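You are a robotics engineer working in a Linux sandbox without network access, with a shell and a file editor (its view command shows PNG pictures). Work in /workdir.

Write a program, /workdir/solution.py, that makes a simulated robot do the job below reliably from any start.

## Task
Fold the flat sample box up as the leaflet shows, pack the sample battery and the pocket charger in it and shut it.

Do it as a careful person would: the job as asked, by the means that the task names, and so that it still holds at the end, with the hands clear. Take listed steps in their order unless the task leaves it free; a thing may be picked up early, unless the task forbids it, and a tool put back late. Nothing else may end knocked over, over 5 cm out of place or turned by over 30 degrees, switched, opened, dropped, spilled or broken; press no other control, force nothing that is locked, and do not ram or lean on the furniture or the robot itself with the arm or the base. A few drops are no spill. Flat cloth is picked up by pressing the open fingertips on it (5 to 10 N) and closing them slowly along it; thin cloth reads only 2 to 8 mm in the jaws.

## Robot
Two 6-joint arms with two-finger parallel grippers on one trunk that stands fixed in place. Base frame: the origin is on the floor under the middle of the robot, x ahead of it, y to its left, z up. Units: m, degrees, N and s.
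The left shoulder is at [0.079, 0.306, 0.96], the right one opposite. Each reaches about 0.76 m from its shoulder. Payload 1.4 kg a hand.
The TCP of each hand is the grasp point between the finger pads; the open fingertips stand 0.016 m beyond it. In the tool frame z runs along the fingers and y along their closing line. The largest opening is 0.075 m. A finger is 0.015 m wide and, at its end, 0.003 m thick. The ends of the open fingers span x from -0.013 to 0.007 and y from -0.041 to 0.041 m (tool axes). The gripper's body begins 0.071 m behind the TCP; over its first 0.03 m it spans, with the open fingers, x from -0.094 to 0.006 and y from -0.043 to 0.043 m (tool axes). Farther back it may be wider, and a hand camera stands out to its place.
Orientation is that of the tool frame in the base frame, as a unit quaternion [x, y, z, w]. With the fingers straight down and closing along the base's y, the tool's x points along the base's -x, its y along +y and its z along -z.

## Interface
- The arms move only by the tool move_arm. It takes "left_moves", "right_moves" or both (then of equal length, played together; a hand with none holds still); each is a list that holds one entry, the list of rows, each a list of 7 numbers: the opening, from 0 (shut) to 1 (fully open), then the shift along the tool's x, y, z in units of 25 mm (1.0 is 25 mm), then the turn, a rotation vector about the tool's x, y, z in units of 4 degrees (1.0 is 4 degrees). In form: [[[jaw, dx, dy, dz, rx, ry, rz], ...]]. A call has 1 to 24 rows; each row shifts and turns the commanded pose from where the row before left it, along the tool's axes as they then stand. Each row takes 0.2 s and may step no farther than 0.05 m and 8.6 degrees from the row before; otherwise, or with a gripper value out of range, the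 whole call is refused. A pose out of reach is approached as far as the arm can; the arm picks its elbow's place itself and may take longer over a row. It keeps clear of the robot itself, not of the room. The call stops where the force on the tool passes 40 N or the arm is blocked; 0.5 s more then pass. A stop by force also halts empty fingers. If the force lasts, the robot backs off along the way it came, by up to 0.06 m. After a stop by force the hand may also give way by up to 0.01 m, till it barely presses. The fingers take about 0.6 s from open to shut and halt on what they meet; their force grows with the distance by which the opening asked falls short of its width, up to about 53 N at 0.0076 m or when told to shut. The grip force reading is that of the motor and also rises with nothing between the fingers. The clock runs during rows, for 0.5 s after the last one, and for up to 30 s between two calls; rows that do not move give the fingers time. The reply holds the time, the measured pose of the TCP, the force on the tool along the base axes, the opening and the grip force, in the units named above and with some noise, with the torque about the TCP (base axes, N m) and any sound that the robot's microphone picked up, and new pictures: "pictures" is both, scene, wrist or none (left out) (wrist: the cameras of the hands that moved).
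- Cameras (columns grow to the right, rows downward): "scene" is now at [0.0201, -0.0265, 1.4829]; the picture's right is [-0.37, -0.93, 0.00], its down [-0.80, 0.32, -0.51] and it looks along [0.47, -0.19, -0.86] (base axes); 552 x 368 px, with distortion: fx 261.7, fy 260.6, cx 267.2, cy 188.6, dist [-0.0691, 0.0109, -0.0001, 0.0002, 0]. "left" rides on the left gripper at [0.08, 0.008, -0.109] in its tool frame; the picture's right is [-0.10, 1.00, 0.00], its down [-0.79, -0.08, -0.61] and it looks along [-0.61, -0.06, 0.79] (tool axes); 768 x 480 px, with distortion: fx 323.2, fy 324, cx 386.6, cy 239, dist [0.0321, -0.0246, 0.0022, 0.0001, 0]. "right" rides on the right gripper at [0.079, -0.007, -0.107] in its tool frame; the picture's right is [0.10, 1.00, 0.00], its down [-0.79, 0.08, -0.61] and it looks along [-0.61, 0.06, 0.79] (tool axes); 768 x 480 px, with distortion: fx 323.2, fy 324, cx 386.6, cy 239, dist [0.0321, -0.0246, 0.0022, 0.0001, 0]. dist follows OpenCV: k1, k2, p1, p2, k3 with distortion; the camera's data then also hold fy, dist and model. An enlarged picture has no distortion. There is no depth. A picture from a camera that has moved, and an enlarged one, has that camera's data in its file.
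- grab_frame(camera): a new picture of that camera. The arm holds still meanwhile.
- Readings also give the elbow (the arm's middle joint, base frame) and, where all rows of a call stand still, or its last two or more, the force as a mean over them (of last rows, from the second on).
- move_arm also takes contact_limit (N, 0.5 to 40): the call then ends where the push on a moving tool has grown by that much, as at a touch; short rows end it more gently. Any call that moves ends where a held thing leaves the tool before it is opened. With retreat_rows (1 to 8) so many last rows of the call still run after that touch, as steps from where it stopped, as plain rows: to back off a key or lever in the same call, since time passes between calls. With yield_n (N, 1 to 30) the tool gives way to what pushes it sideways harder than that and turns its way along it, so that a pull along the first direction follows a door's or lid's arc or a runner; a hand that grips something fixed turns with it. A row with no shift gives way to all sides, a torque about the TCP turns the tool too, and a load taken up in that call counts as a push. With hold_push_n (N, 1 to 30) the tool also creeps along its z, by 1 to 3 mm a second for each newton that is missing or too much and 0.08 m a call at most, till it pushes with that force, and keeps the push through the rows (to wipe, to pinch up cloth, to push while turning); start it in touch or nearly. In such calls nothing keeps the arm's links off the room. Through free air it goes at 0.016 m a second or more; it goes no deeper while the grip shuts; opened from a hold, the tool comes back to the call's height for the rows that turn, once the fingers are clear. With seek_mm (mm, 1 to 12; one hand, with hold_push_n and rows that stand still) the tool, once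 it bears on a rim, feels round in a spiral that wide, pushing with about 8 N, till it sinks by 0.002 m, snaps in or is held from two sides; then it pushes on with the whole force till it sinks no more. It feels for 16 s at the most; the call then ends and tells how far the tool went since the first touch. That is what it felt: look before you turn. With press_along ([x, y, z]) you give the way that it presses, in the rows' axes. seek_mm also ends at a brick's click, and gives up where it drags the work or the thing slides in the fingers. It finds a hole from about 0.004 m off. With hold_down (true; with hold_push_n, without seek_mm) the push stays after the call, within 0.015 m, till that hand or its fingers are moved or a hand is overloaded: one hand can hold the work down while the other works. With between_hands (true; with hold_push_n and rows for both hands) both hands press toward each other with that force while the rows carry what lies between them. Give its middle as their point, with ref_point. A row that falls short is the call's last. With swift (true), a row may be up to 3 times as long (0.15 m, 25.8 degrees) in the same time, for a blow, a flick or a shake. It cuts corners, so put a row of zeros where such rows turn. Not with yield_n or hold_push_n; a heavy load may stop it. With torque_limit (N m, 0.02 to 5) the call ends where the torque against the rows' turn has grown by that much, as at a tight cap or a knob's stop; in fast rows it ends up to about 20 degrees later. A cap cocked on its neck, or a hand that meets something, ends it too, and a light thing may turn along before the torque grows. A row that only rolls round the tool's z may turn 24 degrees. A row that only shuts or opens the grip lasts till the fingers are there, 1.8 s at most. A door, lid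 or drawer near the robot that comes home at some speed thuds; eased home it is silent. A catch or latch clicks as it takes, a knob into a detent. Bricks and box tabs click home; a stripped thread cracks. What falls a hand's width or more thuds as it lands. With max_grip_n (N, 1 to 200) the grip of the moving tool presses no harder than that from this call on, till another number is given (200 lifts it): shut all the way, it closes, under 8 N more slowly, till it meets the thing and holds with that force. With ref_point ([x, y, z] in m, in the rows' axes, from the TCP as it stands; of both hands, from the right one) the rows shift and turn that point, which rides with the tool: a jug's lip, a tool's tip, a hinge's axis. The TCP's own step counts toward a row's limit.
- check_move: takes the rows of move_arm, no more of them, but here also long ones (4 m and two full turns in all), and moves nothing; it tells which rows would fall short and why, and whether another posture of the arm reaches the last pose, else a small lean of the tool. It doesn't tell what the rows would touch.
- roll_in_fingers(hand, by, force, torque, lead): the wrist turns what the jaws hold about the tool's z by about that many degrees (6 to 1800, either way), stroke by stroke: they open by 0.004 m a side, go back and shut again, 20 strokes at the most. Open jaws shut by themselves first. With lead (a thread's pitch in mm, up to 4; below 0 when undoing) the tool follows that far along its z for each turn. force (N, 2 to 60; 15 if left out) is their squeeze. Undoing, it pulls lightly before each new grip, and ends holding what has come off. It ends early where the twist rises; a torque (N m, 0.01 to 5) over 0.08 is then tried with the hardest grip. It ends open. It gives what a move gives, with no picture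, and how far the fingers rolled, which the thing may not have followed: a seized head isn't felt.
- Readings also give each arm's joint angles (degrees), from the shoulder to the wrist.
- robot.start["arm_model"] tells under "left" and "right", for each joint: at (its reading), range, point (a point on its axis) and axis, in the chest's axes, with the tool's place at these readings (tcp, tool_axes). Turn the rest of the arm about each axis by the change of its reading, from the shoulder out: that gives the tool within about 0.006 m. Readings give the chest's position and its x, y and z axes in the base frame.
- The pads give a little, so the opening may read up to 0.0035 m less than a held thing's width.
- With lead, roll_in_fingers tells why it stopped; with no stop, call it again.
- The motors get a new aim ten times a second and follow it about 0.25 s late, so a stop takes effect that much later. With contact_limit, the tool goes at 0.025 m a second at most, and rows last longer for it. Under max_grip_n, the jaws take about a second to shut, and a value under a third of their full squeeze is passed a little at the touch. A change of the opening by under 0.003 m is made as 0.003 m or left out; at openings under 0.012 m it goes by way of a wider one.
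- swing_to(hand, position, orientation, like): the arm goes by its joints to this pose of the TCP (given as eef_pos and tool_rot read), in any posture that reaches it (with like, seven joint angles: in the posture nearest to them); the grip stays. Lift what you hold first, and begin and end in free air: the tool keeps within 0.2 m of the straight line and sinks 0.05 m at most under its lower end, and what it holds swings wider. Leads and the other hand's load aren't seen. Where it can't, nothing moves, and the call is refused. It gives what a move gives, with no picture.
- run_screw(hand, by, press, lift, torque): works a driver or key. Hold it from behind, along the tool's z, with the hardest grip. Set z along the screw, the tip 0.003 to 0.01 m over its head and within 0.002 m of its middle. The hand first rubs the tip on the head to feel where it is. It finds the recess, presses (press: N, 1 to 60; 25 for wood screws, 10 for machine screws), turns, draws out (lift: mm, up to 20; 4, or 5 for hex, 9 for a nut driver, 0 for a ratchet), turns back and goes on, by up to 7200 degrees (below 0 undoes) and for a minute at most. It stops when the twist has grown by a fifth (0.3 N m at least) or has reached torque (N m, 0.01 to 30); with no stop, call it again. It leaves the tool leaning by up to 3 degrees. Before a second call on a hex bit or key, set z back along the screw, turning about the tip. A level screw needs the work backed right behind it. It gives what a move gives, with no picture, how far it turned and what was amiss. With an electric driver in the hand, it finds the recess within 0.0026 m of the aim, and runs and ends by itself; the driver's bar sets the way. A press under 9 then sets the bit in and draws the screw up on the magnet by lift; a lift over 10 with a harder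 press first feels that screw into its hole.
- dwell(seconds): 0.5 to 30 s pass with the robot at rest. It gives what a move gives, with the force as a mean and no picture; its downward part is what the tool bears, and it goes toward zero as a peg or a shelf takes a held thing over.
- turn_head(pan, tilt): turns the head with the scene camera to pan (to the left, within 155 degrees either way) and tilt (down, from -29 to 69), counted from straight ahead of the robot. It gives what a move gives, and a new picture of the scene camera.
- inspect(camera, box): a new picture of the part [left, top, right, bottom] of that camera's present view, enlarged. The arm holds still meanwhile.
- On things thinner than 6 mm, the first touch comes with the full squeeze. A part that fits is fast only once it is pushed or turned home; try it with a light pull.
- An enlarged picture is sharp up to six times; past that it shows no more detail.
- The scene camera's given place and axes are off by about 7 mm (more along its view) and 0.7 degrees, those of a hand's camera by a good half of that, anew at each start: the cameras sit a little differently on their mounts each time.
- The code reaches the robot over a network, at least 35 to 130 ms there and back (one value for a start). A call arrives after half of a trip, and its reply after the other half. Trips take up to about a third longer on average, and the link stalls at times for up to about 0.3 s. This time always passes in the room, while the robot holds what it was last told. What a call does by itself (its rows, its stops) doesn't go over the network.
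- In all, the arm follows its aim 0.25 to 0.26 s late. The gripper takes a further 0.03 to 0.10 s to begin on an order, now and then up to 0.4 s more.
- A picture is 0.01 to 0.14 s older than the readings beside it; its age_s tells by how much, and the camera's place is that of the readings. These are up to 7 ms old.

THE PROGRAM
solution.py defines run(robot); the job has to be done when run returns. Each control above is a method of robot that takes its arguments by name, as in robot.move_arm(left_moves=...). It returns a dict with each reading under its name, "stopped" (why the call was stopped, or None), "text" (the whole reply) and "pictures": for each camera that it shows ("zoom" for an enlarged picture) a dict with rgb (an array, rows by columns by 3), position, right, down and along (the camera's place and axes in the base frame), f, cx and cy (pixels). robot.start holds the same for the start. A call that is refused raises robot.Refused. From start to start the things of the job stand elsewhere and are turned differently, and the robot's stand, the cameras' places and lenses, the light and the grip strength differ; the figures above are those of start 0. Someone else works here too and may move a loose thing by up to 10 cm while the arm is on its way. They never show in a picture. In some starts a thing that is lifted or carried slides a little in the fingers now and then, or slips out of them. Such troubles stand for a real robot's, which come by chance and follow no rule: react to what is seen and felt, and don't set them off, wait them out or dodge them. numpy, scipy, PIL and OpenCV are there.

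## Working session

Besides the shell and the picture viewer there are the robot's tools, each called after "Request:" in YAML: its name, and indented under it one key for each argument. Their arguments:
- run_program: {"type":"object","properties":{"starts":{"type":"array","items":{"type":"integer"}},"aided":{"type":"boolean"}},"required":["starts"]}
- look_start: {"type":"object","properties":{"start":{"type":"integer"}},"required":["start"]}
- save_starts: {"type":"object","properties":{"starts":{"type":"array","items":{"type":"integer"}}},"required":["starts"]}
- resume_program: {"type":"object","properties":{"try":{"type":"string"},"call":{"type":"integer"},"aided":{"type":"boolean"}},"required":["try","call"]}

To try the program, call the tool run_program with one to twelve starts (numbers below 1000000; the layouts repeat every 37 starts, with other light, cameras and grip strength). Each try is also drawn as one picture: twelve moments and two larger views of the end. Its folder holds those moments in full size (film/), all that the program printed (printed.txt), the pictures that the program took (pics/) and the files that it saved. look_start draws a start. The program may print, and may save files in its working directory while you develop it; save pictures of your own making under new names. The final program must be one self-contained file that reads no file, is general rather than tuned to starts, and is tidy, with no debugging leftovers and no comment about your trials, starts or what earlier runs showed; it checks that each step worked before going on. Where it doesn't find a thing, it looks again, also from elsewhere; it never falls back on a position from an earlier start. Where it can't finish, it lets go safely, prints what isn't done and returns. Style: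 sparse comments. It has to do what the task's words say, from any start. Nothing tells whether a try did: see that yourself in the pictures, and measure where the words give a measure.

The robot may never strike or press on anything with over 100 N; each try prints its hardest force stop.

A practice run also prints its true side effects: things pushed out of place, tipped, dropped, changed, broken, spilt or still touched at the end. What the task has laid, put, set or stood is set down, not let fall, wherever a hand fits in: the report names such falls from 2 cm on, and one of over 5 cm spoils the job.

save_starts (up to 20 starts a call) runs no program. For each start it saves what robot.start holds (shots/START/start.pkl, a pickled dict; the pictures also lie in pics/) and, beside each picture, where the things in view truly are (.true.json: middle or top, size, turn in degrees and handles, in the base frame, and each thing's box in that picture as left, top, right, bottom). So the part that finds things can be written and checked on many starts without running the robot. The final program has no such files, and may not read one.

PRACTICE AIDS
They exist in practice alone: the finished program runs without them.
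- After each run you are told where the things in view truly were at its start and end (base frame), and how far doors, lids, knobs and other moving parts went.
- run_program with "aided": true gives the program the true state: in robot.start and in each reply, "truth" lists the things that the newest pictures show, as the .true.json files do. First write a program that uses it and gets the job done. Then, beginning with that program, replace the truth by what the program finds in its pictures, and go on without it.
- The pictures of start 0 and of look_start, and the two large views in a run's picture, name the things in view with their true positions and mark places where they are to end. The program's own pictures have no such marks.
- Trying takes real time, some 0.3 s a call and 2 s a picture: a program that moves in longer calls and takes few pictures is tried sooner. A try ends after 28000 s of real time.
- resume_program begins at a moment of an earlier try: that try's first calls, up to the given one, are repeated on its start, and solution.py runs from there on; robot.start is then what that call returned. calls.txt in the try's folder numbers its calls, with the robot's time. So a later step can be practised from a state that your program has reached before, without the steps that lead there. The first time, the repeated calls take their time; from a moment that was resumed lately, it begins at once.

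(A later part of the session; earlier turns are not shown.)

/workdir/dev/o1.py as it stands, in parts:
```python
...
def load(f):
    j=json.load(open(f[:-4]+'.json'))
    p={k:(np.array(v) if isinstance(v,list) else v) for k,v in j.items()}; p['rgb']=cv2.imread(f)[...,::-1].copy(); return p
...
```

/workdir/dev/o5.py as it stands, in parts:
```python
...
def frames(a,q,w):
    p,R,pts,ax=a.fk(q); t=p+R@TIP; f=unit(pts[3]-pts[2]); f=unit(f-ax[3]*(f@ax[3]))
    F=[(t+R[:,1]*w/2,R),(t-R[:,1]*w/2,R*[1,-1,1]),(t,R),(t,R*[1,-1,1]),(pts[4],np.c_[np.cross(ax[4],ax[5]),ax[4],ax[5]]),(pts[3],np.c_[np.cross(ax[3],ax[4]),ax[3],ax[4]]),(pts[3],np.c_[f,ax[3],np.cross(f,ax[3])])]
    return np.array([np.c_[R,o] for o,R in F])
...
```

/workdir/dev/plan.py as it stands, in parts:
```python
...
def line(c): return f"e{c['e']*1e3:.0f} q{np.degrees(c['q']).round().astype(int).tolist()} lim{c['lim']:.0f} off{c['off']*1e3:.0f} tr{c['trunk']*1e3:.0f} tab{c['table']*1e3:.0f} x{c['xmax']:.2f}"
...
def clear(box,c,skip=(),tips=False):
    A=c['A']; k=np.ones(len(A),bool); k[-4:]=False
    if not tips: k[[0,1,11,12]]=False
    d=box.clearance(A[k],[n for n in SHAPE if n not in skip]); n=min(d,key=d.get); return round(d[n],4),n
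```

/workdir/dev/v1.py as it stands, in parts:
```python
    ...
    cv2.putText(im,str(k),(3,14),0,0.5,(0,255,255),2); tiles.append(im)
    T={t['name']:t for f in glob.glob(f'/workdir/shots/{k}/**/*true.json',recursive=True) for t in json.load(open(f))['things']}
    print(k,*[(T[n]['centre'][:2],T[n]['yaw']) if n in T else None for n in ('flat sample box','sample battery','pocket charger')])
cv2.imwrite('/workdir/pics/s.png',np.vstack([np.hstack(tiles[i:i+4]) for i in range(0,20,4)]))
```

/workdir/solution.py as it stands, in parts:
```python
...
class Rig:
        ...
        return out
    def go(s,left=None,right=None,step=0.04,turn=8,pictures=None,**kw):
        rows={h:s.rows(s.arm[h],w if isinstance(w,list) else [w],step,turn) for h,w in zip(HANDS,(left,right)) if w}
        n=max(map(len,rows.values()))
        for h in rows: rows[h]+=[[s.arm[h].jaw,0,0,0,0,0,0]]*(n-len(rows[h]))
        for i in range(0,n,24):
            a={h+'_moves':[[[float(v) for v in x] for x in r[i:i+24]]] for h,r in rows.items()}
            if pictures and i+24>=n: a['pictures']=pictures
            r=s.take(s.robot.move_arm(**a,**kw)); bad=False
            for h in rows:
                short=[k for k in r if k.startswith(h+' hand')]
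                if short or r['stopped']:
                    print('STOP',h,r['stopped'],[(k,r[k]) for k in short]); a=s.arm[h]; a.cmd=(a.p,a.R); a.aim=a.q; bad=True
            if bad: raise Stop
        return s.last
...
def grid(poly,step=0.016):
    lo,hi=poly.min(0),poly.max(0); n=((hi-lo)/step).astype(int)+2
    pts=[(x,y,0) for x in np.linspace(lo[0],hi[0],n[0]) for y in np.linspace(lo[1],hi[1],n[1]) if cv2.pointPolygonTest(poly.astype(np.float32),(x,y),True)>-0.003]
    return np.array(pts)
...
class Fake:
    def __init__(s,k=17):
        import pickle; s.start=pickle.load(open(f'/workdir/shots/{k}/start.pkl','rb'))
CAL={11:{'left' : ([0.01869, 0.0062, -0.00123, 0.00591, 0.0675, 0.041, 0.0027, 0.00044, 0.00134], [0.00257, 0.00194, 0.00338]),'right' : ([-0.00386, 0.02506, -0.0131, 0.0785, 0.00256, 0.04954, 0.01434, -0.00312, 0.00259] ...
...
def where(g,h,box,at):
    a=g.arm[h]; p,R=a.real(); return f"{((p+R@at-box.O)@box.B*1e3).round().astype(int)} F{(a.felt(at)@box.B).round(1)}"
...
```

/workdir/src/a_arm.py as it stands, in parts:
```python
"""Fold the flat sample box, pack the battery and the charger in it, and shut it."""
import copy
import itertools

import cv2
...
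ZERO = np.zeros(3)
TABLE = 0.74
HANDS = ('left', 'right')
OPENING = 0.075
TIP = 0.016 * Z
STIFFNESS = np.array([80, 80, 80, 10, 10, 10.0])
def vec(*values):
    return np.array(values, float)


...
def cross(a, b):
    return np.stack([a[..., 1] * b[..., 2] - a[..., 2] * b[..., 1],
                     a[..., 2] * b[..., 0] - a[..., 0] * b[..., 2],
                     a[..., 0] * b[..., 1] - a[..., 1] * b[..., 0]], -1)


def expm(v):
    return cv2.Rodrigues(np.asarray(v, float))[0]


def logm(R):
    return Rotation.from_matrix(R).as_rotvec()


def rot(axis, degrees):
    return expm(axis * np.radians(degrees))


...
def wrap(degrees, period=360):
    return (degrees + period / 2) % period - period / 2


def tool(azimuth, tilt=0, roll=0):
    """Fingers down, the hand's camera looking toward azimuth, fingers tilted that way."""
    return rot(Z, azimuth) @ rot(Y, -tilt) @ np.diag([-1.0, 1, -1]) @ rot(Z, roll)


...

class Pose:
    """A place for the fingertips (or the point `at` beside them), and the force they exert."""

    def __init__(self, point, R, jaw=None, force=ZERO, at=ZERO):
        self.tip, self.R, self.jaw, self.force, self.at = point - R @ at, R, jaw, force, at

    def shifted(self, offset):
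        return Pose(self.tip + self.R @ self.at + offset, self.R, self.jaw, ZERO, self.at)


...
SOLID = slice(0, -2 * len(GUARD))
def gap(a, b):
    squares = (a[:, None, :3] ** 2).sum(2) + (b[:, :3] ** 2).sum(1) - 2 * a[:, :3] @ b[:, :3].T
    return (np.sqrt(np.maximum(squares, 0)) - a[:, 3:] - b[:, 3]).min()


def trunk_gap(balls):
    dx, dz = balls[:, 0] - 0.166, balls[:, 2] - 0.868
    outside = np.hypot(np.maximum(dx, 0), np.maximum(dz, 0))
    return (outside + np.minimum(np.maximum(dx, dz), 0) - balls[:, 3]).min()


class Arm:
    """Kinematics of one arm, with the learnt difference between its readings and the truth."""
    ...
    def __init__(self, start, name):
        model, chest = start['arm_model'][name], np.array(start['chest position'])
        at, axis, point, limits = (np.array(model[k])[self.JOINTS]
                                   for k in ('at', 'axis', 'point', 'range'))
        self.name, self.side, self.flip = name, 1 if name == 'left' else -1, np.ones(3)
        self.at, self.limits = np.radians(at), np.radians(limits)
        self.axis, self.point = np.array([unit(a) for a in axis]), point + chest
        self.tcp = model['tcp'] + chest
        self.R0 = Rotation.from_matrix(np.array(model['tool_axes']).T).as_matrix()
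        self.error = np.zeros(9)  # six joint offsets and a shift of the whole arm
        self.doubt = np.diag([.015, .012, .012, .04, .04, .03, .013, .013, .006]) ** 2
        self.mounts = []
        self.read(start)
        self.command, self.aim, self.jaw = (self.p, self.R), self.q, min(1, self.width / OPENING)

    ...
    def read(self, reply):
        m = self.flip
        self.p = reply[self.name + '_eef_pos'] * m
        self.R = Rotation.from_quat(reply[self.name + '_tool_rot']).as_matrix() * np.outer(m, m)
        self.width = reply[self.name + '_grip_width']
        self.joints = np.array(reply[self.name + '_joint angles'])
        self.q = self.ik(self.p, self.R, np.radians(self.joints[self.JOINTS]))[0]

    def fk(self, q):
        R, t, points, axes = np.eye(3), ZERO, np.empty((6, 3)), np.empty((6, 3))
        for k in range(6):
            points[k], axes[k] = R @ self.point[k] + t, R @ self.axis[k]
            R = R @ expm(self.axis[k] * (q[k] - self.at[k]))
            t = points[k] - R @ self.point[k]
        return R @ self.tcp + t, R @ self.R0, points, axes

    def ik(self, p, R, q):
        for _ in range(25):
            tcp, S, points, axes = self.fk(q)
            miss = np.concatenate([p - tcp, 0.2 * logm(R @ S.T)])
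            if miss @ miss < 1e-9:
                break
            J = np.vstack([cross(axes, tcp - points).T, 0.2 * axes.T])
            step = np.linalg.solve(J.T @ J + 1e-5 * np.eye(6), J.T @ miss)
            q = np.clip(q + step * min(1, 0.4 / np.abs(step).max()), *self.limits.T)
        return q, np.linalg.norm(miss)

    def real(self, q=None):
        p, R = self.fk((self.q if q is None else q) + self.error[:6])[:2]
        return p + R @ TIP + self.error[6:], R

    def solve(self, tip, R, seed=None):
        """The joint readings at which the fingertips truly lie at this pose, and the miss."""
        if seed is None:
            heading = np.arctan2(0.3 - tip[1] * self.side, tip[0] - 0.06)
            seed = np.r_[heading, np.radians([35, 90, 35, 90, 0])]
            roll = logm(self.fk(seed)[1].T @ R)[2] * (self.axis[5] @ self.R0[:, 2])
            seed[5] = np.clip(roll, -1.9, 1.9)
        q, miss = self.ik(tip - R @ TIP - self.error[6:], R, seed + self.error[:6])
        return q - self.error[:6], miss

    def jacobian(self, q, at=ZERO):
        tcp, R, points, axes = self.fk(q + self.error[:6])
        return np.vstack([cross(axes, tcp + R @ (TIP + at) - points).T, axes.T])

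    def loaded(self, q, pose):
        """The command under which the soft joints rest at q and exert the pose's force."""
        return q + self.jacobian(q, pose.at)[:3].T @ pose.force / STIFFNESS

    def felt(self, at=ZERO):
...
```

```bash
cd /workdir; python3 - <<'E'
s=open('src/a_arm.py').read()
s=s.replace('''import copy
import itertools
''','''import collections
import copy
import itertools
''')
s=s.replace('''class Pose:''','''def climb(score, x, steps, rounds=4):
    """Pattern search for the highest score, with steps that halve from round to round."""
    best = score(x)
    for size in 0.5 ** np.arange(rounds):
        better = True
        while better:
            better = False
            for step in np.vstack([steps, -steps]) * size:
                while (value := score(x + step)) > best:
                    x, best, better = x + step, value, True
    return x, best


class Hitch(Exception):
    """A step cannot go on as planned."""


class Pose:''')
s=s.replace('''    def shifted(self, offset):
        return Pose(self.tip + self.R @ self.at + offset, self.R, self.jaw, ZERO, self.at)
''','''    def but(self, shift=ZERO, jaw=None, force=ZERO):
        jaw = self.jaw if jaw is None else jaw
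        return Pose(self.tip + self.R @ self.at + shift, self.R, jaw, force, self.at)
''')
s=s.replace("self.at, self.limits = np.radians(at), np.radians(limits)","self.at, self.limits = np.radians(at), np.radians(limits + [0.7, -0.7]).T")
s=s.replace('''    def ik(self, p, R, q):
        for _ in range(25):
            tcp, S, points, axes = self.fk(q)
''','''    def ik(self, p, R, q, offsets=0):
        for _ in range(25):
            tcp, S, points, axes = self.fk(q + offsets)
''')
s=s.replace("*self.limits.T)","*self.limits)")
s=s.replace('''        q, miss = self.ik(tip - R @ TIP - self.error[6:], R, seed + self.error[:6])
        return q - self.error[:6], miss
''','''        return self.ik(tip - R @ TIP - self.error[6:], R, seed, self.error[:6])
''')
s=s.replace('''        return q + self.jacobian(q, pose.at)[:3].T @ pose.force / STIFFNESS
''','''        return np.clip(q + self.jacobian(q, pose.at)[:3].T @ pose.force / STIFFNESS, *self.limits)
''')
s+='''
    def body(self, q, jaw, command=None):
        return self.balls(q, jaw), self.balls(q if command is None else command, jaw, False)
'''
open('src/a_arm.py','w').write(s)
E
cat > src/b_rig.py <<'E'
def room(body, other, obstacles):
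    """How far an arm is from the other arm, the trunk, the table and the obstacles."""
    true, believed = body
    lowest = (true[SOLID, 2] - true[SOLID, 3]).min()
    return min(gap(true, other[0]) - 0.004, gap(believed, other[1]) - 0.01, trunk_gap(believed),
               lowest - TABLE + 0.005, gap(true[SOLID], obstacles) + 0.005)


class Rig:
    """Moves the arms through true poses. Left and right swap when the world is mirrored."""

    def __init__(self, robot):
        self.robot, self.heard = robot, ''
        self.left, self.right = self.arms = [Arm(robot.start, name) for name in HANDS]

    def obstacles(self):
        return np.zeros((1, 4))

    def other(self, arm):
        return self.right if arm is self.left else self.left

    def call(self, control, **arguments):
        try:
            reply = getattr(self.robot, control)(**arguments)
        except self.robot.Refused as refusal:
            raise Hitch(str(refusal))
        if 'left_eef_pos' in reply:
            for arm in self.arms:
                arm.read(reply)
        self.heard += reply.get('heard') or ''
        return reply

    def wait(self, seconds):
        self.call('dwell', seconds=seconds)

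    def legs(self, arm, way):
        q, jaw = arm.aim, arm.jaw
        for pose in way:
            q, miss = arm.solve(pose.tip, pose.R, q)
            if miss > 0.02:
                raise Hitch('a pose is out of reach')
            jaw = jaw if pose.jaw is None else pose.jaw
            yield q, arm.loaded(q, pose), jaw

    def rows(self, ways, step, turn):
        """The rows of each arm, each with the aim and command that it leaves behind."""
        length = max(map(len, ways.values()))
        legs = [self.legs(arm, way + way[-1:] * (length - len(way))) for arm, way in ways.items()]
        rows, now = {arm: [] for arm in ways}, {arm: arm.command for arm in ways}
        for leg in zip(*legs):
            moves = {}
            for arm, (q, command, jaw) in zip(ways, leg):
                (p, R), (goal, S) = now[arm], arm.fk(command)[:2]
                moves[arm] = q, jaw, goal - p, logm(R.T @ S)
            count = 1 + int(max(max(np.linalg.norm(shift) / step,
                                    np.degrees(np.linalg.norm(spin)) / turn)
                                for _, _, shift, spin in moves.values()))
            for arm, (q, jaw, shift, spin) in moves.items():
                for _ in range(count):
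                    p, R = now[arm]
                    row = np.r_[jaw, R.T @ shift * arm.flip / 0.025 / count,
                                np.degrees(spin) * arm.flip * arm.flip[1] / 4 / count]
                    now[arm] = p + shift / count, R @ expm(spin / count)
                    rows[arm].append((row.tolist(), q, now[arm]))
        return rows

    def go(self, ways, step=0.02, turn=8, **options):
        """Plays a list of poses for each arm in ways, pose by pose together."""
        rows = self.rows(ways, step, turn)
        for first in range(0, max(map(len, rows.values())), 24):
            played = {arm: rows[arm][first:first + 24] for arm in rows}
            moves = {arm.name + '_moves': [[row for row, *_ in played[arm]]] for arm in rows}
            reply = self.call('move_arm', **moves, **options)
            trouble = None
            for arm in rows:
                row, arm.aim, arm.command = played[arm][-1]
                arm.jaw = row[0]
                short = [reply[key] for key in reply if key.startswith(arm.name + ' hand')]
                if short or reply['stopped']:
                    arm.aim, arm.command = arm.q, (arm.p, arm.R)
                    trouble = reply['stopped'] or short[0]
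            if trouble:
                raise Hitch(trouble)

    def route(self, arm, goal, jaw):
        """A path of the joints to goal, with detours where the direct one is tight."""
        other, obstacles, random = self.other(arm), self.obstacles(), np.random.default_rng(0)
        other = other.body(other.aim, other.jaw)
        ends = [(arm.real(q)[0], room(arm.body(q, jaw), other, obstacles)) for q in (arm.aim, goal)]

        def shifted(q, shift):
            tip, R = arm.real(q)
            return arm.solve(tip + shift, R, q)[0]

        def astray(q):
            return shifted(q, random.normal(vec(0, 0.04 * arm.side, 0.06), 0.04))

        def detours():
            yield []
            for up in (0.04, 0.08, 0.13, 0.2):
                yield [shifted((arm.aim + goal) / 2, up * Z)]
                yield [shifted(arm.aim, up * Z), shifted(goal, up * Z)]
            for _ in range(60):
                a, b = astray(arm.aim), astray(goal)
                yield [a, b]
                yield [a, np.clip(random.normal(astray((a + b) / 2), 0.15), *arm.limits), b]

        def points(via, step):
            path = [arm.aim, *via, goal]
            return [a + (b - a) * u for a, b in zip(path, path[1:]) for u in
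                    np.linspace(0, 1, int(np.abs(b - a) @ [5, 5, 4, 2.5, 2, 1] / step) + 2)[1:]]

        best, best_slack = [], -1
        for via in detours():
            slack = 1
            for q in points(via, 0.25)[:-1]:
                tip = arm.real(q)[0]
                wanted = min(space + 0.15 * np.linalg.norm(tip - end) for end, space in ends)
                slack = min(slack, room(arm.body(q, jaw), other, obstacles)
                            - min(0.025, wanted - 0.002))
                if slack < best_slack:
                    break
            if slack > best_slack:
                best, best_slack = via, slack
            if slack >= 0:
                break
        return points(best, 0.8)

    def travel(self, goals):
        """Takes one arm after the other through free air to its goal."""
        for arm, pose in goals.items():
            q, miss = arm.solve(pose.tip, pose.R)
            if miss > 0.02:
                raise Hitch('a pose is out of reach')
            jaw = arm.jaw if pose.jaw is None else pose.jaw
            path = self.route(arm, q, max(jaw, arm.jaw))
            self.go({arm: [Pose(*arm.real(q), jaw) for q in path]}, step=0.048, turn=8.5)

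    def park(self, y=0.5):
        for arm in sorted(self.arms, key=lambda arm: -arm.p[2]):
            rest = vec(0.27, y * arm.side, 0.96)
            if np.linalg.norm(arm.real()[0] - rest) > 0.05:
                self.travel({arm: Pose(rest, tool(0), 0)})

    def reset_commands(self):
        """Makes the robot's commanded poses the ones that are kept here."""
        for arm in self.arms:
            arm.aim, arm.command = arm.q, arm.fk(arm.q)[:2]
            p, R = arm.command
            orientation = Rotation.from_matrix(R * np.outer(arm.flip, arm.flip)).as_quat()
            self.call('swing_to', hand=arm.name, position=(p * arm.flip).tolist(),
                      orientation=orientation.tolist(), like=arm.joints.tolist())

    def let_go(self):
        """Opens what is gripped and backs both hands off along their fingers."""
        for arm in sorted(self.arms, key=lambda arm: -arm.p[2]):
            tip, R = arm.real()
            if tip[2] < TABLE + 0.2 or arm.width > 0.001:
                jaw = min(1, arm.width / OPENING + 0.25) if arm.width > 0.001 else 0
                here, back = Pose(tip, R, jaw), -0.04 * R[:, 2]
                arm.aim = arm.q
                for way in ([Pose(tip, R), here, here, here], [here.but(back)],
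                            [here.but(back + 0.03 * Z)]):
                    try:
                        self.go({arm: way}, max_grip_n=200)
                    except Hitch:
                        continue
E
cat > src/c_box.py <<'E'
Panel = collections.namedtuple('Panel', 'parent hinge axis outline')
CARD = 0.0015  # half the card's thickness
FRONT = ('front wall', 'wall top', 'inner wall')
BACK = ('back wall', 'lid', 'flap')


def part(kind, sx):
    return ('far ' if sx > 0 else 'near ') + kind


def cut_panels():
    """The flat blank about the middle of its floor: x to the far side, y to the lid."""
    panels = {}

    def add(name, parent, outward, corners):
        outline = np.c_[cv2.convexHull(np.float32(corners))[:, 0], np.zeros(len(corners))] / 1e3
        panels[name] = Panel(parent, outward * (outline @ outward).min(), cross(outward, Z), outline)

    for name, parent, (y0, y1), (x0, x1) in (
            ('floor', None, (-66.5, 66.5), (86.5, 86.5)),
            ('front wall', 'floor', (-66.5, -124.7), (88, 88)),
            ('wall top', 'front wall', (-124.7, -131.6), (86.5, 86.5)),
            ('inner wall', 'wall top', (-131.6, -189.2), (83.7, 81.2)),
            ('back wall', 'floor', (66.5, 124.4), (86.3, 86.3)),
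            ('lid', 'back wall', (124.4, 247.5), (82.4, 82.4)),
            ('flap', 'lid', (247.5, 297.8), (76.8, 65.4))):
        add(name, parent, Y * np.sign(y1), [(x0, y0), (x1, y1), (-x1, y1), (-x0, y0)])
    side = np.array([(86.5, -63.3), (144.5, -63.3), (144.5, 63.3), (86.5, 63.3)])
    ear = np.array([(90, 63.3), (142.8, 63.3), (142.8, 104), (133, 124), (90, 124)])
    wing = np.array([(82, 132), (91.5, 133.5), (103, 142), (115.5, 158), (131, 185), (131, 222),
                     (82, 241)])
    for sx in (1, -1):
        add(part('side', sx), 'floor', X * sx, side * [sx, 1])
        add(part('front ear', sx), part('side', sx), -Y, ear * [sx, -1])
        add(part('back ear', sx), part('side', sx), Y, ear * [sx, 1])
        add(part('wing', sx), 'lid', X * sx, wing * [sx, 1])
    return panels


def edge_samples(outline, step, trim):
    """Points along an anticlockwise outline, their outward normals and the lengths they cover."""
    samples = []
    for a, b in zip(outline, np.roll(outline, -1, 0)):
        length = np.linalg.norm(b - a)
        if length > 0.009:
            count, along = max(2, int(length / step)), (b - a) / length
            samples += [(a + along * u, cross(along, Z), length / count)
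                        for u in np.linspace(trim, length - trim, count)]
    return [np.array(column) for column in zip(*samples)]


def area_samples(outline, step=0.016):
    low, high = outline.min(0), outline.max(0)
    xs, ys = (np.linspace(a, b, int((b - a) / step) + 2) for a, b in zip(low[:2], high[:2]))
    polygon = np.float32(outline[:, :2])
    return np.array([(x, y, 0) for x in xs for y in ys
                     if cv2.pointPolygonTest(polygon, (x, y), True) > -0.003])


PANELS = cut_panels()
EDGES = {name: edge_samples(panel.outline, 0.009, 0.004) for name, panel in PANELS.items()}
AREAS = {name: area_samples(panel.outline) for name, panel in PANELS.items()}
HALF_OUTLINE = np.array([
    (32, -189.2), (34, -192.4), (62, -192.4), (64, -189.2), (81.2, -189.2), (83.7, -131.6),
    (88, -126.5), (90, -124), (133, -124), (142.8, -104), (142.8, -64.3), (144.5, -64.3),
    (144.5, 64.3), (142.8, 64.3), (142.8, 104), (133, 124), (90, 124), (86.3, 125.6), (82.4, 132),
    (91.5, 133.5), (103, 142), (115.5, 158), (131, 185), (131, 222), (82.4, 241), (82.4, 248.7),
    (76.8, 248.7), (65.4, 297.8)]) @ np.eye(3)[:2] / 1e3
OUTLINE = edge_samples(np.r_[HALF_OUTLINE, HALF_OUTLINE[::-1] * [-1, 1, 1]], 0.004, 0.003)


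class Box:
    """The box at a place (x, y, yaw) with its creases at given angles."""

    def __init__(self, place, angles=()):
        self.place, self.B = np.array(place, float), rot(Z, place[2])
        self.angles = {**dict.fromkeys(PANELS, 0.0), **dict(angles)}
        self.frames = {None: (self.B, vec(*place[:2], TABLE + CARD))}

    def __getitem__(self, name):
        return self.angles[name]

    def moved(self, place):
        return Box(place, self.angles)

    def bent(self, names, *angles):
        names = [names] if isinstance(names, str) else names
        return Box(self.place, {**self.angles, **dict(zip(names, angles))})

    def frame(self, name):
        if name not in self.frames:
            panel = PANELS[name]
            R, origin = self.frame(panel.parent)
            S = R @ rot(panel.axis, self[name]) if self[name] else R
            self.frames[name] = S, origin + (R - S) @ panel.hinge
        return self.frames[name]

    def axes(self, name):
        return self.frame(name)[0].T

    def put(self, name, points):
        R, origin = self.frame(name)
        return origin + points @ R.T

    def at(self, name, x, y, z=0):
        return self.put(name, vec(x, y, z))

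    def cloud(self, names=PANELS):
        points = np.concatenate([self.put(name, AREAS[name]) for name in names])
        return np.c_[points, np.zeros(len(points))]

    def solids(self):
        return [self.put(name, np.r_[panel.outline + CARD * Z, panel.outline - CARD * Z])
                for name, panel in PANELS.items()]

    def visible_edges(self, eye):
        """Points on the panels' edges that no other panel hides, with a step along each edge."""
        points = np.concatenate([self.put(name, EDGES[name][0]) for name in PANELS])
        steps = np.concatenate([cross(Z, normal) * length[:, None] @ self.axes(name)
                                for name, (_, normal, length) in EDGES.items()])
        seen = np.ones(len(points), bool)
        for name, (rim, normal, _) in EDGES.items():
            R, origin = self.frame(name)
            local, viewer = (points - origin) @ R, (eye - origin) @ R
            behind = np.flatnonzero(local[:, 2] * np.sign(viewer[2]) < -0.002)
            local = local[behind]
            hits = local + (viewer - local) * local[:, 2:] / (local[:, 2:] - viewer[2])
            seen[behind[(hits @ normal.T < (rim * normal).sum(1)).all(1)]] = False
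        return points[seen], steps[seen]


class Item:
    """A thing to pack: its size (length, width, height), and its place along the box's x."""

    def __init__(self, name, size, blue, berth):
        self.name, self.size, self.blue, self.berth = name, vec(*size), blue, berth
        self.place = None

    def moved(self, place):
        item = copy.copy(self)
        item.place = place
        return item

    def put(self, fractions):
        fractions = np.array(list(fractions))
        return vec(*self.place[:2], TABLE) + fractions * self.size @ rot(Z, self.place[2]).T

    def solids(self):
        return [self.put(itertools.product((-0.5, 0.5), (-0.5, 0.5), (0, 1)))]

    def cloud(self):
        points = self.put(itertools.product(np.linspace(-0.5, 0.5, 5), (-0.5, 0, 0.5), [1]))
        return np.c_[points, np.zeros(len(points))]
E
cat > src/d_sight.py <<'E'
APEX = vec(0.0059, 0, 0.0144)  # where the fingertips' outline peaks in a hand camera's picture


class Picture:
    def __init__(self, data, flip, arms=()):
        self.rgb, self.position = data['rgb'], data['position'] * flip
        self.axes = (np.array([data[key] for key in ('right', 'down', 'along')]) * flip).T
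        self.f, self.centre = vec(data['f'], data.get('fy', data['f'])), vec(data['cx'], data['cy'])
        self.dist = np.array(data.get('dist', [0] * 5), float)
        self.size = np.array(self.rgb.shape[1::-1])
        self.clear = np.ones(self.rgb.shape[:2], np.uint8)
        for arm in arms:
            self.hide(arm)

    def hide(self, arm):
        links = arm.fk(arm.q)[2]
        balls = np.r_[arm.balls(arm.q, arm.width / OPENING, False)[SOLID],
                      np.c_[np.linspace(links[1], links[2], 8), [0.055] * 8],
                      np.c_[np.linspace(links[2], links[3], 8), [0.05] * 8]]
        for (x, y, z), radius in zip((balls[:, :3] - self.position) @ self.axes, balls[:, 3]):
            if z > radius + 0.04 and np.hypot(x, y) < 2.5 * z:
                radius = (radius + min(0.018, 0.08 * z)) * np.linalg.norm([x, y, z]) / z ** 2
                centre = self.centre + self.f * vec(x, y) / z
                cv2.circle(self.clear, centre.astype(int).tolist(), int(radius * self.f[0]), 0, -1)

    def moved(self, shift, turn):
        picture = copy.copy(self)
        picture.position, picture.axes = self.position + shift, turn @ self.axes
        return picture

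    def project(self, points):
        local = (points - self.position) @ self.axes
        x, y = np.moveaxis(local[..., :2] / np.maximum(local[..., 2:], 1e-3), -1, 0)
        k1, k2, p1, p2, _ = self.dist
        r = np.minimum(x * x + y * y, 3)
        k = 1 + k1 * r + k2 * r * r
        return self.centre + self.f * np.stack([x * k + 2 * p1 * x * y + p2 * (r + 2 * x * x),
                                                y * k + 2 * p2 * x * y + p1 * (r + 2 * y * y)], -1)

    def ray(self, pixel):
        plain = cv2.undistortPoints(((pixel - self.centre) / self.f)[None, None], np.eye(3), self.dist)
        return self.axes @ np.r_[plain[0, 0], 1]

    def align(self, box, reaches):
        """Moves the camera till the flat blank's outline fits; also gives the fit's information."""
        rgb = self.rgb.astype(np.float32)
        white = np.median(rgb[rgb[..., 2] >= np.percentile(rgb[..., 2], 75)], 0)
        warmth = cv2.GaussianBlur(rgb[..., 0] / white[0] - rgb[..., 2] / white[2], (0, 0), 0.7)
        light = (rgb / white).mean(2)
        rim, outward = box.put('floor', OUTLINE[0] + CARD * Z), OUTLINE[1] @ box.B.T
        picture = self
        for reach in reaches:
            pixels = picture.project(rim)
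            inside = ((pixels > 4) & (pixels < self.size - 5)).all(1)
            if inside.sum() < 40:
                return None
            points, normals, pixels = rim[inside], outward[inside], pixels[inside]
            along = picture.project(points + 0.001 * cross(Z, normals)) - pixels
            across = along[:, ::-1] * [1, -1] / np.linalg.norm(along, axis=1)[:, None]
            out = picture.project(points + 0.001 * normals) - pixels
            across *= np.sign((across * out).sum(1))[:, None]
            scan = np.arange(-reach - 2, reach + 2.01, 0.5)
            profile = sample(warmth, pixels[:, None] + across[:, None] * scan[:, None])
            drop, scan = profile[:, :-4] - profile[:, 4:], scan[2:-2]
            peak = np.argmax(drop * (1 - 0.3 * np.abs(scan) / reach), 1).clip(1, len(scan) - 2)
            a, b, c = (drop[np.arange(len(peak)), peak + k] for k in (-1, 0, 1))
            found = scan[peak] + 0.25 * np.clip((a - c) / np.minimum(a - 2 * b + c, -1e-6), -2, 2)
            good = (b > 0.08) & (sample(light, pixels + across * (found + 7)[:, None]) > 0.45)
            trust = good * np.where(((points - picture.position) * normals).sum(1) < 0, 0.3, 1)
            J = np.stack([((picture.moved(d[:3], expm(d[3:])).project(points) - pixels) * across)
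                          .sum(1) / 1e-4 for d in np.eye(6) * 1e-4], 1)
            change, damping = np.zeros(6), np.diag([1, 1, 1, .04, .04, .04]) * (40 * reach) ** 2
            for _ in range(6):
                miss = found - J @ change
                weight = trust / (1 + (4 * miss / reach) ** 2) ** 2
                information = J.T @ (J * weight[:, None])
                change = np.linalg.solve(information + damping, J.T @ (weight * found))
            picture = picture.moved(change[:3], expm(change[3:]))
        fitting = (good & (np.abs(miss) < 1.5)).sum()
        return (picture, information) if fitting > max(60, 0.7 * good.sum()) else None

    def mount_error(self, arm):
        """How far the open fingertips show from where the camera's given place puts them."""
        light = cv2.GaussianBlur(self.rgb.max(2).astype(np.float32), (0, 0), 0.6)
        span, rays = arm.width + 0.003, []
        for sy in (-1, 1):
            u, v = self.project(arm.p + arm.R @ (APEX + sy * span / 2 * Y)).astype(int)
            window = cv2.resize(light[v - 40:v + 50, u - 40:u + 40], None, fx=4, fy=4,
                                interpolation=cv2.INTER_CUBIC)
            dark, bright = np.percentile(window[-40:], 12), np.percentile(window[:120], 40)
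            labels = cv2.connectedComponents(np.uint8(window < (dark + bright) / 2))[1]
            if bright < dark + 40 or not labels[-1].any():
                return None
            y, x = np.nonzero(labels == np.bincount(labels[-1])[1:].argmax() + 1)
            top = y < y.min() + 14
            if y.min() < 10 or not 100 < top.sum() < 450:
                return None
            ray = self.ray((vec(x[top].mean(), y[top].mean()) + 0.5) / 4 + (u - 40.5, v - 40.5))
            rays.append(ray @ arm.R / np.linalg.norm((ray @ arm.R)[::2]))
        apex = np.mean(rays, 0) * span / (rays[1][1] - rays[0][1])
        return (self.position - arm.p) @ arm.R + apex - APEX


def sample(image, pixels):
    return map_coordinates(image, [pixels[..., 1], pixels[..., 0]], order=1, mode='nearest')


def disc(radius):
    return cv2.getStructuringElement(cv2.MORPH_ELLIPSE, (2 * int(radius) + 1,) * 2)


class TopView:
    """A picture redrawn as it falls on the table, in colours relative to the table's."""

    def __init__(self, picture, low, high, scale):
        self.eye, self.low, self.scale = picture.position, np.array(low), scale
        x, y = np.meshgrid(*(np.arange(a, b, scale) for a, b in zip(low, high)))
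        self.grid = np.dstack([x, y])
        pixels = np.float32(picture.project(np.dstack([x, y, np.full_like(x, TABLE)])))
        rgb = np.float32(cv2.remap(picture.rgb, pixels, None, cv2.INTER_LINEAR))
        self.clear = cv2.remap(picture.clear, pixels, None, cv2.INTER_NEAREST) > 0
        shown = rgb[self.clear] if self.clear.any() else np.ones((1, 3))
        dim, bright = np.percentile(shown[:, 2], (60, 90))
        rgb /= np.maximum(np.median(shown[(shown[:, 2] >= dim) & (shown[:, 2] <= bright)], 0), 1)
        self.light = rgb.mean(2)
        self.warmth = (rgb[..., 0] - rgb[..., 2]) / (rgb[..., 0] + rgb[..., 2] + 0.1)
        self.card = self.evidence(np.clip((self.warmth - 0.115) / 0.05, -1, 1))
        self.card[self.warmth < -0.2] = 0
        smooth = cv2.GaussianBlur(np.log(self.light + 0.1), (0, 0), 0.9)
        gx, gy = (cv2.Sobel(smooth, cv2.CV_32F, *d) * self.clear / 8 for d in ((1, 0), (0, 1)))
        self.slopes = [cv2.GaussianBlur(g, (0, 0), 1.2) for g in (gx * gx, gx * gy, gy * gy)]

    def evidence(self, votes):
        return np.float32(np.where(self.clear, votes, 0))

    def pixels(self, points):
        rays = points - self.eye
        on_table = self.eye[:2] + rays[:, :2] * (TABLE - self.eye[2]) / np.minimum(rays[:, 2:], -0.01)
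        return (on_table - self.low) / self.scale

    def silhouette(self, thing, shape=None, shift=0):
        mask = np.zeros(shape or self.light.shape, np.uint8)
        for solid in thing.solids():
            corners = np.int32((self.pixels(solid) + shift) * 16)
            cv2.fillConvexPoly(mask, cv2.convexHull(corners), 1, shift=4)
        return mask

    def cover(self, thing, evidence):
        """The area of the thing's outline that looks like it, less what does not, in mm2."""
        mask = self.silhouette(thing)
        return cv2.mean(evidence, mask)[0] * cv2.countNonZero(mask) * (1e3 * self.scale) ** 2

    def agreement(self, thing, evidence):
        """From 1 down: how well the outline is filled, and how free the band round it is."""
        mask = self.silhouette(thing)
        band = cv2.dilate(mask, disc(0.012 / self.scale)) > cv2.dilate(mask, disc(0.003 / self.scale))
        inside, outside = evidence[mask > 0], evidence[band]
        return min(inside.sum() / (np.abs(inside).sum() + 0.02 * inside.size + 1),
                   -outside.sum() / (np.abs(outside).sum() + 1) + 0.2)

    def locate(self, thing, evidence, yaws, radius):
        """The thing at its best place in the whole view."""
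        half, found = int(radius / self.scale), []
        shift = half - (thing.place[:2] - self.low) / self.scale
        for yaw in yaws:
            mask = self.silhouette(thing.moved(vec(*thing.place[:2], yaw)), (2 * half + 1,) * 2, shift)
            kernel = np.float32(2 * mask) - cv2.dilate(mask, disc(0.016 / self.scale))
            fit = cv2.filter2D(evidence, -1, kernel, borderType=cv2.BORDER_CONSTANT)
            _, score, _, (u, v) = cv2.minMaxLoc(fit)
            found.append((score, *self.grid[v, u], yaw))
        return thing.moved(vec(*max(found)[1:]))

    def settle(self, thing, evidence):
        steps = np.diag([3 * self.scale, 3 * self.scale, 3])
        return thing.moved(climb(lambda x: self.cover(thing.moved(x), evidence), thing.place, steps)[0])

    def match(self, box):
        points, steps = box.visible_edges(self.eye)
        pixels = self.pixels(points)
        along = self.pixels(points + steps) - pixels
        length = np.linalg.norm(along, axis=1) + 1e-6
        (tx, ty), (xx, xy, yy) = along.T / length, (sample(g, pixels) for g in self.slopes)
        energy = np.maximum(ty * ty * xx - 2 * tx * ty * xy + tx * tx * yy, 0)
        edges = (energy / (energy + 0.02 ** 2) - 0.35) @ (length * (xx + yy > 0)) * 1e3 * self.scale
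        sunk = max(0, TABLE - points[:, 2].min())
        return self.cover(box, self.card) + 5 * edges - 2e5 * sunk

    def fit(self, box, loose, groups=()):
        """Refines the place and the loose creases, after trying all angles for each group."""
        for group in groups:
            scan = np.arange(0, 110, (4, 10, 15)[len(group) - 1])
            tried = [box.bent(group, *a) for a in itertools.product(scan, repeat=len(group))]
            tried = sorted(tried, key=lambda b: -self.cover(b, self.card))[:60]
            tried = sorted(tried, key=lambda b: -self.match(b))[:len(group)] + [box]
            box = max((self.refine(b, group, 2) for b in tried), key=self.match)
        return self.refine(box, [name for name in PANELS if name in sum(groups, tuple(loose))], 4)

    def refine(self, box, names, rounds):
        def shaped(x):
            return box.moved(x[:3]).bent(names, *x[3:])

        def score(x):
            return self.match(shaped(x)) - np.abs(x - start)[3:].sum()

        start = np.r_[box.place, [box[name] for name in names]]
        steps = list(np.diag([0.003, 0.003, 1.5] + [6] * len(names)))
        steps += [steps[3 + k] - steps[3 + names.index(PANELS[name].parent)]
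                  for k, name in enumerate(names)
                  if PANELS[name].parent in names and name in FRONT + BACK]
        return shaped(climb(score, start, np.array(steps), rounds)[0])

    def looks_like(self, item):
        """Evidence for the item: its colour, and the label that this colour surrounds."""
        colour = self.warmth < -0.2 if item.blue else (self.light < 0.42) & (self.warmth > -0.2)
        mask = np.uint8(colour & (self.warmth < 0.15) & self.clear)
        for contour in cv2.findContours(mask, cv2.RETR_LIST, cv2.CHAIN_APPROX_SIMPLE)[0]:
            hull = cv2.convexHull(contour)
            if cv2.contourArea(hull) * self.scale ** 2 < 2 * item.size[0] * item.size[1]:
                cv2.fillConvexPoly(mask, hull, 1)
        return self.evidence(2.0 * mask - 1)


class Table:
    """The table's front edge, its free spots, and the leaflet as a wall of points."""

    def __init__(self, view, things):
        taken = np.uint8(~view.clear)
        for thing in things:
            taken |= cv2.dilate(view.silhouette(thing), disc(0.02 / view.scale))
        self.edge = self.front_edge(view, taken)
        x, y = view.grid[..., 0], view.grid[..., 1]
        marked = (view.slopes[0] + view.slopes[2] > 0.03 ** 2) & (taken == 0)
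        marked &= (self.inset(view.grid) > 0.04) & (np.abs(y) < 0.42)
        marked = cv2.morphologyEx(np.uint8(marked), cv2.MORPH_CLOSE, disc(0.012 / view.scale))
        marked = cv2.morphologyEx(marked, cv2.MORPH_OPEN, disc(0.012 / view.scale))
        rows = np.flatnonzero(marked.any(1))[::4]
        feet = [(0.95, 0)] + [view.grid[row, marked[row].argmax()] for row in rows]
        self.wall = np.array([(*foot, z, 0.01) for foot in feet if foot[0] < 0.72 or not foot[1]
                              for z in np.arange(TABLE, TABLE + 0.29, 0.028)])
        bare = (view.light > 0.7) & (np.abs(view.warmth) < 0.07) & view.clear
        bare |= sum(cv2.dilate(view.silhouette(thing), disc(0.02 / view.scale)) for thing in things) > 0
        bare &= (self.inset(view.grid) > 0) & (marked == 0) & (x < 0.8)
        depth = cv2.distanceTransform(np.uint8(bare), cv2.DIST_L2, 5) * view.scale
        self.spots = view.grid[::3, ::3][depth[::3, ::3] > 0.055]

    @staticmethod
    def front_edge(view, taken):
        """The farthest straight line at which the light drops toward the robot: x and slope."""
        light = np.where(taken, np.nan, np.log(view.light + 0.1))
        drop = np.roll(light, -2, 1) - np.roll(light, 2, 1)
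        xs, slopes = np.arange(0.17, 0.42, 0.002), np.linspace(-0.12, 0.12, 17)
        x, slope, y = np.meshgrid(xs, slopes, np.arange(-0.4, 0.4, 0.01), indexing='ij')
        drops = sample(drop, (np.stack([x + slope * y, y], -1) - view.low) / view.scale)
        score = np.nansum(np.clip(drops, -0.1, 0.3), 2) / (np.isfinite(drops).sum(2) + 2)
        best = score.max(1)
        last = np.flatnonzero(best >= min(0.12, best.max()))[-1]
        peak = max(range(max(0, last - 8), last + 1), key=lambda k: best[k])
        return xs[peak], slopes[score[peak].argmax()]

    def inset(self, points):
        return points[..., 0] - self.edge[0] - self.edge[1] * points[..., 1]
E
cat > build <<'E'
#!/bin/bash
# ./build [hook]: solution.py from src/ (+ a practice hook)
cd /workdir; python3 - "$@" <<'P'
import glob,sys
s='\n\n'.join(open(f).read() for f in sorted(glob.glob('src/*.py')))
open('dev/S.py','w').write(s)
if len(sys.argv)>1: s+='\n\n'+open('dev/hook.py').read()+'\n'+sys.argv[1].replace('\\n','\n')+'\n'
open('solution.py','w').write(s)
P
E
chmod +x build; ./build; cat > dev/t2.py <<'E'
from S import *
import pickle,json,glob,time,sys
np.set_printoptions(precision=3,suppress=True,linewidth=200)
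tiles=[]
for k in list(range(20))+list(range(37,57)):
    st=pickle.load(open(f'/workdir/shots/{k}/start.pkl','rb')); arms=[Arm(st,h) for h in HANDS]
    T={t['name']:t for f in glob.glob(f'/workdir/shots/{k}/**/*true.json',recursive=True) for t in json.load(open(f))['things']}
    t0=time.time(); pic=Picture(st['pictures']['scene'],np.ones(3),arms); v=TopView(pic,(0.1,-0.7),(0.9,0.7),0.004)
    b=v.settle(v.locate(Box((0.42,0,0)),v.card,range(0,360,6),0.34),v.card); out=[k]; things=[b]
    t=T['flat sample box']; out+=['box',((b.place[:2]-t['centre'][:2])*1e3).round(),round(wrap(b.place[2]-t['yaw']),1),round(v.agreement(b,v.card),2)]
    for it in (Item('sample battery',(.085,.05,.017),True,0),Item('pocket charger',(.068,.044,.018),False,0)):
        it.place=vec(.45,0,0); ev=v.looks_like(it); it=v.settle(v.locate(it,ev,range(0,180,15),0.08),ev); t=T.get(it.name); ag=v.agreement(it,ev)
        if ag>.5: things.append(it)
        out+=[it.name[7:11],t and ((it.place[:2]-t['centre'][:2])*1e3).round(),t and round(wrap(it.place[2]-t['yaw']-90,180)),round(ag,2)]
    tb=Table(v,things); print(*out,np.round(tb.edge,3),round(time.time()-t0,1))
    im=np.uint8(np.clip(v.light*180,0,255))[...,None].repeat(3,2); im[~v.clear]//=2; im[v.card>0,0]=0
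    px=lambda p:tuple(int(a) for a in (np.array(p[:2])-v.low)/v.scale)
    for th in things: cv2.drawContours(im,cv2.findContours(v.silhouette(th),0,1)[0],-1,(0,0,255),1)
    cv2.line(im,px((tb.edge[0]-.5*tb.edge[1],-.5)),px((tb.edge[0]+.5*tb.edge[1],.5)),(0,255,0),1)
    for p in tb.wall: cv2.circle(im,px(p),2,(255,0,255),-1)
    for p in tb.spots: im[px(p)[::-1]]=(255,128,0)
    im=np.ascontiguousarray(im.transpose(1,0,2)[::-1,::-1]); cv2.putText(im,str(k),(3,14),0,0.5,(0,255,255),2); tiles.append(im)
cv2.imwrite('/workdir/pics/s.png',np.vstack([np.hstack(tiles[i:i+4]) for i in range(0,20,4)]))
cv2.imwrite('/workdir/pics/s2.png',np.vstack([np.hstack(tiles[i:i+4]) for i in range(20,40,4)]))
E
cd dev; python3 t2.py
```

```text
0 box [ -5. -21.] 0.0 0.9 batt [ -8. -23.] 2 0.66 char [-14. -22.] -5 0.06 [ 0.32 -0.06] 0.4
1 box [4. 4.] 0.5 0.92 batt [2. 2.] 5 0.69 char [-383.  573.] -20 0.48 [0.358 0.12 ] 0.4
2 box [12.  1.] -0.5 0.95 batt [20.  9.] 2 0.81 char [-147.  133.] -45 -0.29 [0.224 0.015] 0.5
3 box [ 9. -3.] -0.5 0.96 batt [ 149. -570.] 13 0.0 char [-277.  162.] 30 -0.15 [ 0.232 -0.12 ] 0.5
4 box [-6. 11.] -0.2 0.96 batt [ 4. 17.] 2 0.03 char [-18.   8.] 16 -0.06 [0.26 0.03] 0.4
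5 box [ 1. -6.] 0.0 0.95 batt [ 2. -6.] 1 0.79 char [-7. -1.] 40 0.12 [0.23 0.12] 0.5
6 box [-9.  9.] 0.5 0.93 batt [  75. -179.] 70 0.0 char [-302.  679.] -58 -0.19 [ 0.398 -0.105] 0.4
7 box [15. 10.] -0.8 0.97 batt [23. 20.] 0 0.77 char [-269.  189.] 16 -0.48 [0.22 0.  ] 0.5
8 box [-1. -7.] 0.0 0.93 batt [-0. -8.] -2 0.79 char [-223.  142.] 71 -0.38 [ 0.226 -0.09 ] 0.5
9 box [11.  2.] 1.5 0.92 batt [   6. -214.] 6 0.0 char [14.  2.] 10 0.2 [ 0.28  -0.075] 0.5
10 box [5. 8.] 0.6 0.93 batt [-2.  4.] 13 0.68 char [-229.  -21.] -75 -0.39 [ 0.224 -0.06 ] 0.5
11 box [-12.   5.] 2.2 0.9 batt [-16.   7.] 5 0.63 char [-432.  766.] -82 -0.11 [ 0.372 -0.105] 0.5
12 box [15.  9.] 1.0 0.94 batt [  32. -168.] 15 0.0 char [-215.   -7.] -23 -0.47 [0.402 0.06 ] 0.5
13 box [-1. -8.] 0.2 0.94 batt [  63. -521.] 41 0.0 char [-250.   98.] -24 -0.48 [0.414 0.03 ] 0.5
14 box [-10.  -6.] 0.0 0.91 batt [ -55. -177.] -90 0.0 char [-11. -11.] 16 0.05 [0.314 0.045] 0.5
15 box [ 6. 11.] 0.0 0.93 batt [  14. -401.] -56 0.0 char [-334.  141.] -34 -0.36 [ 0.212 -0.015] 0.4
16 box [-3. -2.] 0.0 0.91 batt [-5.  0.] 5 0.65 char [-244.  199.] -22 -0.25 [0.26 0.  ] 0.5
17 box [5. 1.] 0.1 0.96 batt [6. 5.] 2 0.69 char [-553.   65.] 18 -0.3 [ 0.342 -0.09 ] 0.5
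18 box [12.  6.] -0.1 0.9 batt [ 114. -522.] 50 0.0 char [7. 8.] 6 0.57 [0.374 0.12 ] 0.6
19 box [6. 1.] 0.0 0.96 batt [6. 1.] 1 0.73 char [-165.  482.] 72 0.05 [0.26 0.  ] 0.5
37 box [11. 14.] 0.8 0.95 batt [12. 15.] 3 0.7 char [-8. 26.] -36 0.0 [ 0.326 -0.045] 0.4
38 box [ 9. 18.] -0.2 0.92 batt [ 103. -548.] -20 0.0 char [-495.  211.] -24 -0.5 [ 0.358 -0.12 ] 0.4
39 box [ 1. -6.] -0.5 0.91 batt [  44. -299.] -56 0.0 char [-5. -7.] 0 0.61 [0.212 0.   ] 0.4
40 box [-1. -4.] -0.9 0.92 batt [-4. -8.] -3 0.8 char [-7.  0.] -7 0.6 [ 0.236 -0.105] 0.5
41 box [ -4. -13.] 0.1 0.94 batt [ -3. -12.] -1 0.73 char [-14.  -8.] 16 0.09 [0.262 0.   ] 0.5
42 box [13.  1.] 0.8 0.96 batt [9. 2.] 0 0.85 char [13. -3.] 9 0.68 [0.238 0.12 ] 0.5
43 box [-4. -1.] -1.8 0.88 batt [  87. -447.] -80 0.0 char [-282.  663.] 24 -0.38 [ 0.41 -0.12] 0.4
44 box [0. 2.] -0.8 0.91 batt [ 3. -3.] -1 0.72 char [-11.   8.] -28 0.09 [0.212 0.   ] 0.4
45 box [-2.  9.] -0.4 0.96 batt [-9.  0.] 43 0.06 char [-227.  148.] 65 -0.37 [ 0.222 -0.12 ] 0.4
46 box [-1. 11.] 0.4 0.9 batt [ -42. -214.] -9 0.0 char [-5.  8.] 1 0.64 [0.28 0.06] 0.5
47 box [-16.   4.] 1.0 0.87 batt [-18.  -4.] -5 0.3 char [-13.   2.] -2 0.61 [ 0.206 -0.03 ] 0.5
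48 box [ 7. -8.] 0.4 0.94 batt [ 7. -6.] -2 0.65 char [-241.  961.] 64 0.62 [ 0.4   -0.105] 0.5
49 box [16. -3.] 0.6 0.95 batt [   8. -260.] -18 0.0 char [-209.  -25.] -23 -0.09 [ 0.296 -0.09 ] 0.5
50 box [7. 5.] 0.2 0.92 batt [10.  7.] 2 0.71 char [-240.   92.] -25 -0.15 [ 0.244 -0.075] 0.4
51 box [12. 13.] 0.8 0.97 batt [ 9. 17.] -2 0.73 char [-222.  578.] 45 0.18 [ 0.32  -0.015] 0.5
52 box [10.  8.] 0.0 0.94 batt [ 9. 12.] 2 0.7 char [ 2. 14.] 12 0.05 [ 0.218 -0.015] 0.5
53 box [-17.   5.] -0.4 0.9 batt [-12.   6.] 0 0.73 char [-20.   5.] 12 0.12 [0.252 0.015] 0.5
54 box [-1.  7.] -0.6 0.93 batt [5. 6.] 1 0.7 char [-444.  579.] 68 0.16 [ 0.334 -0.075] 0.5
55 box [13.  2.] -0.5 0.87 batt [ 126. -527.] 56 0.0 char [7. 9.] 10 0.46 [0.374 0.12 ] 0.4
56 box [6. 5.] -0.8 0.96 batt [13.  7.] -4 0.7 char [-253.   10.] 44 -0.48 [0.266 0.015] 0.5
```

View /workdir/pics/s.png

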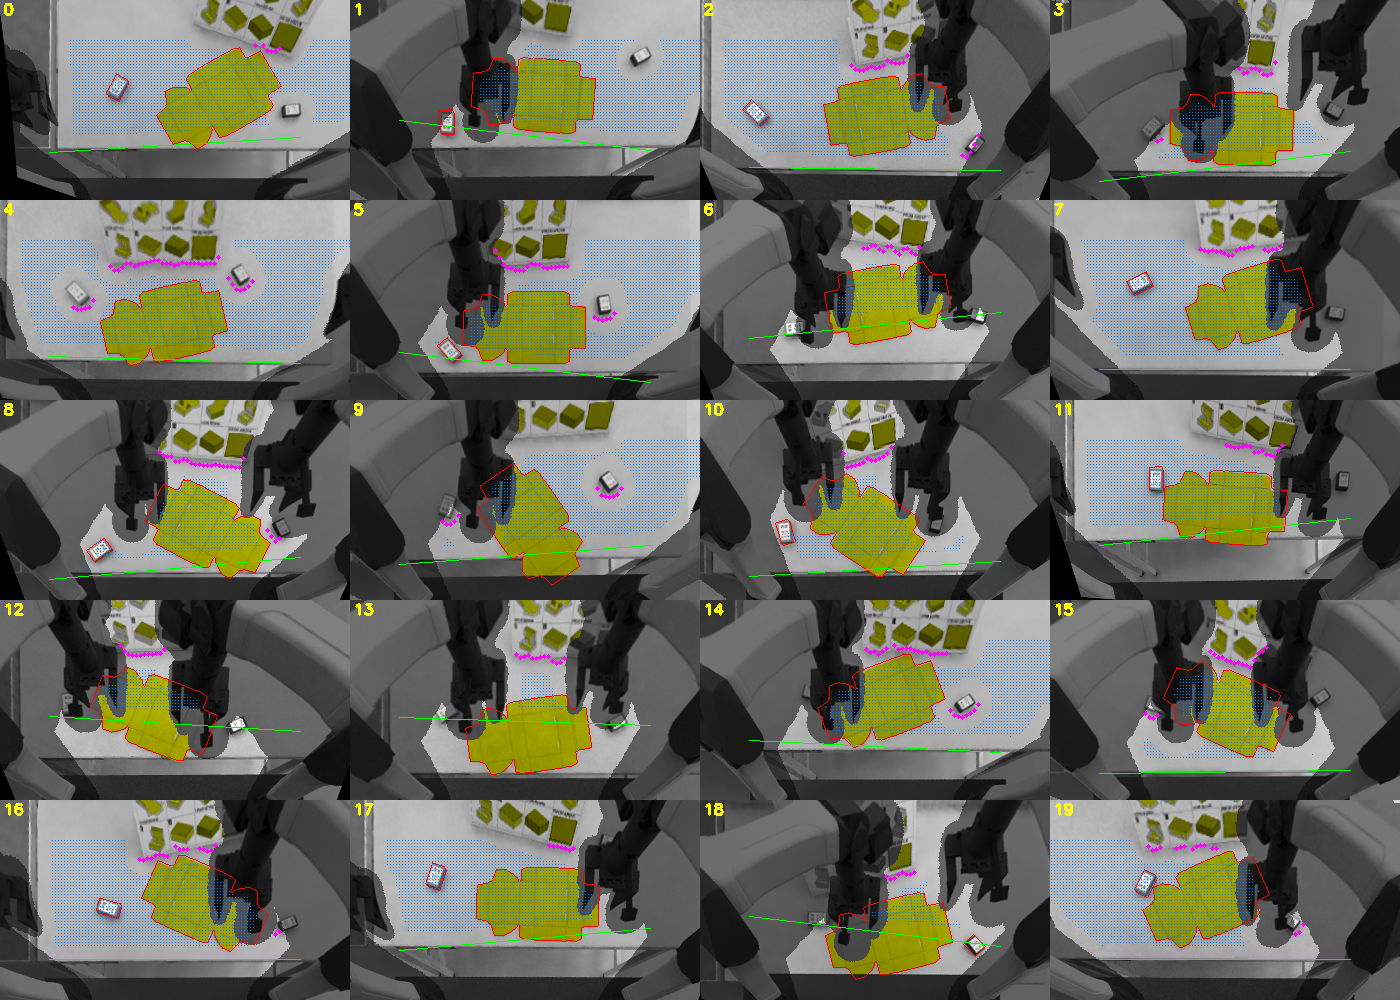

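```bash
cd /workdir; cat > dev/hook.py <<'E'
import pickle
np.set_printoptions(precision=3,suppress=True,linewidth=200)
def run(robot):
    g=Rig(robot)
    def err(): return [(((a.p-a.command[0])*1e3).round().tolist(),np.degrees(logm(a.R@a.command[1].T)).round(1).tolist()) for a in g.arms]
    try: g.reset_commands()
    except Hitch as e: print('reset',e)
    print(err()); g.park(); print(err())
    r=g.call('turn_head',pan=0,tilt=60); pickle.dump((robot.start['arm_model'],dict(r)),open('parked.pkl','wb'))
E
./build ""
```

```text
(no output)
```

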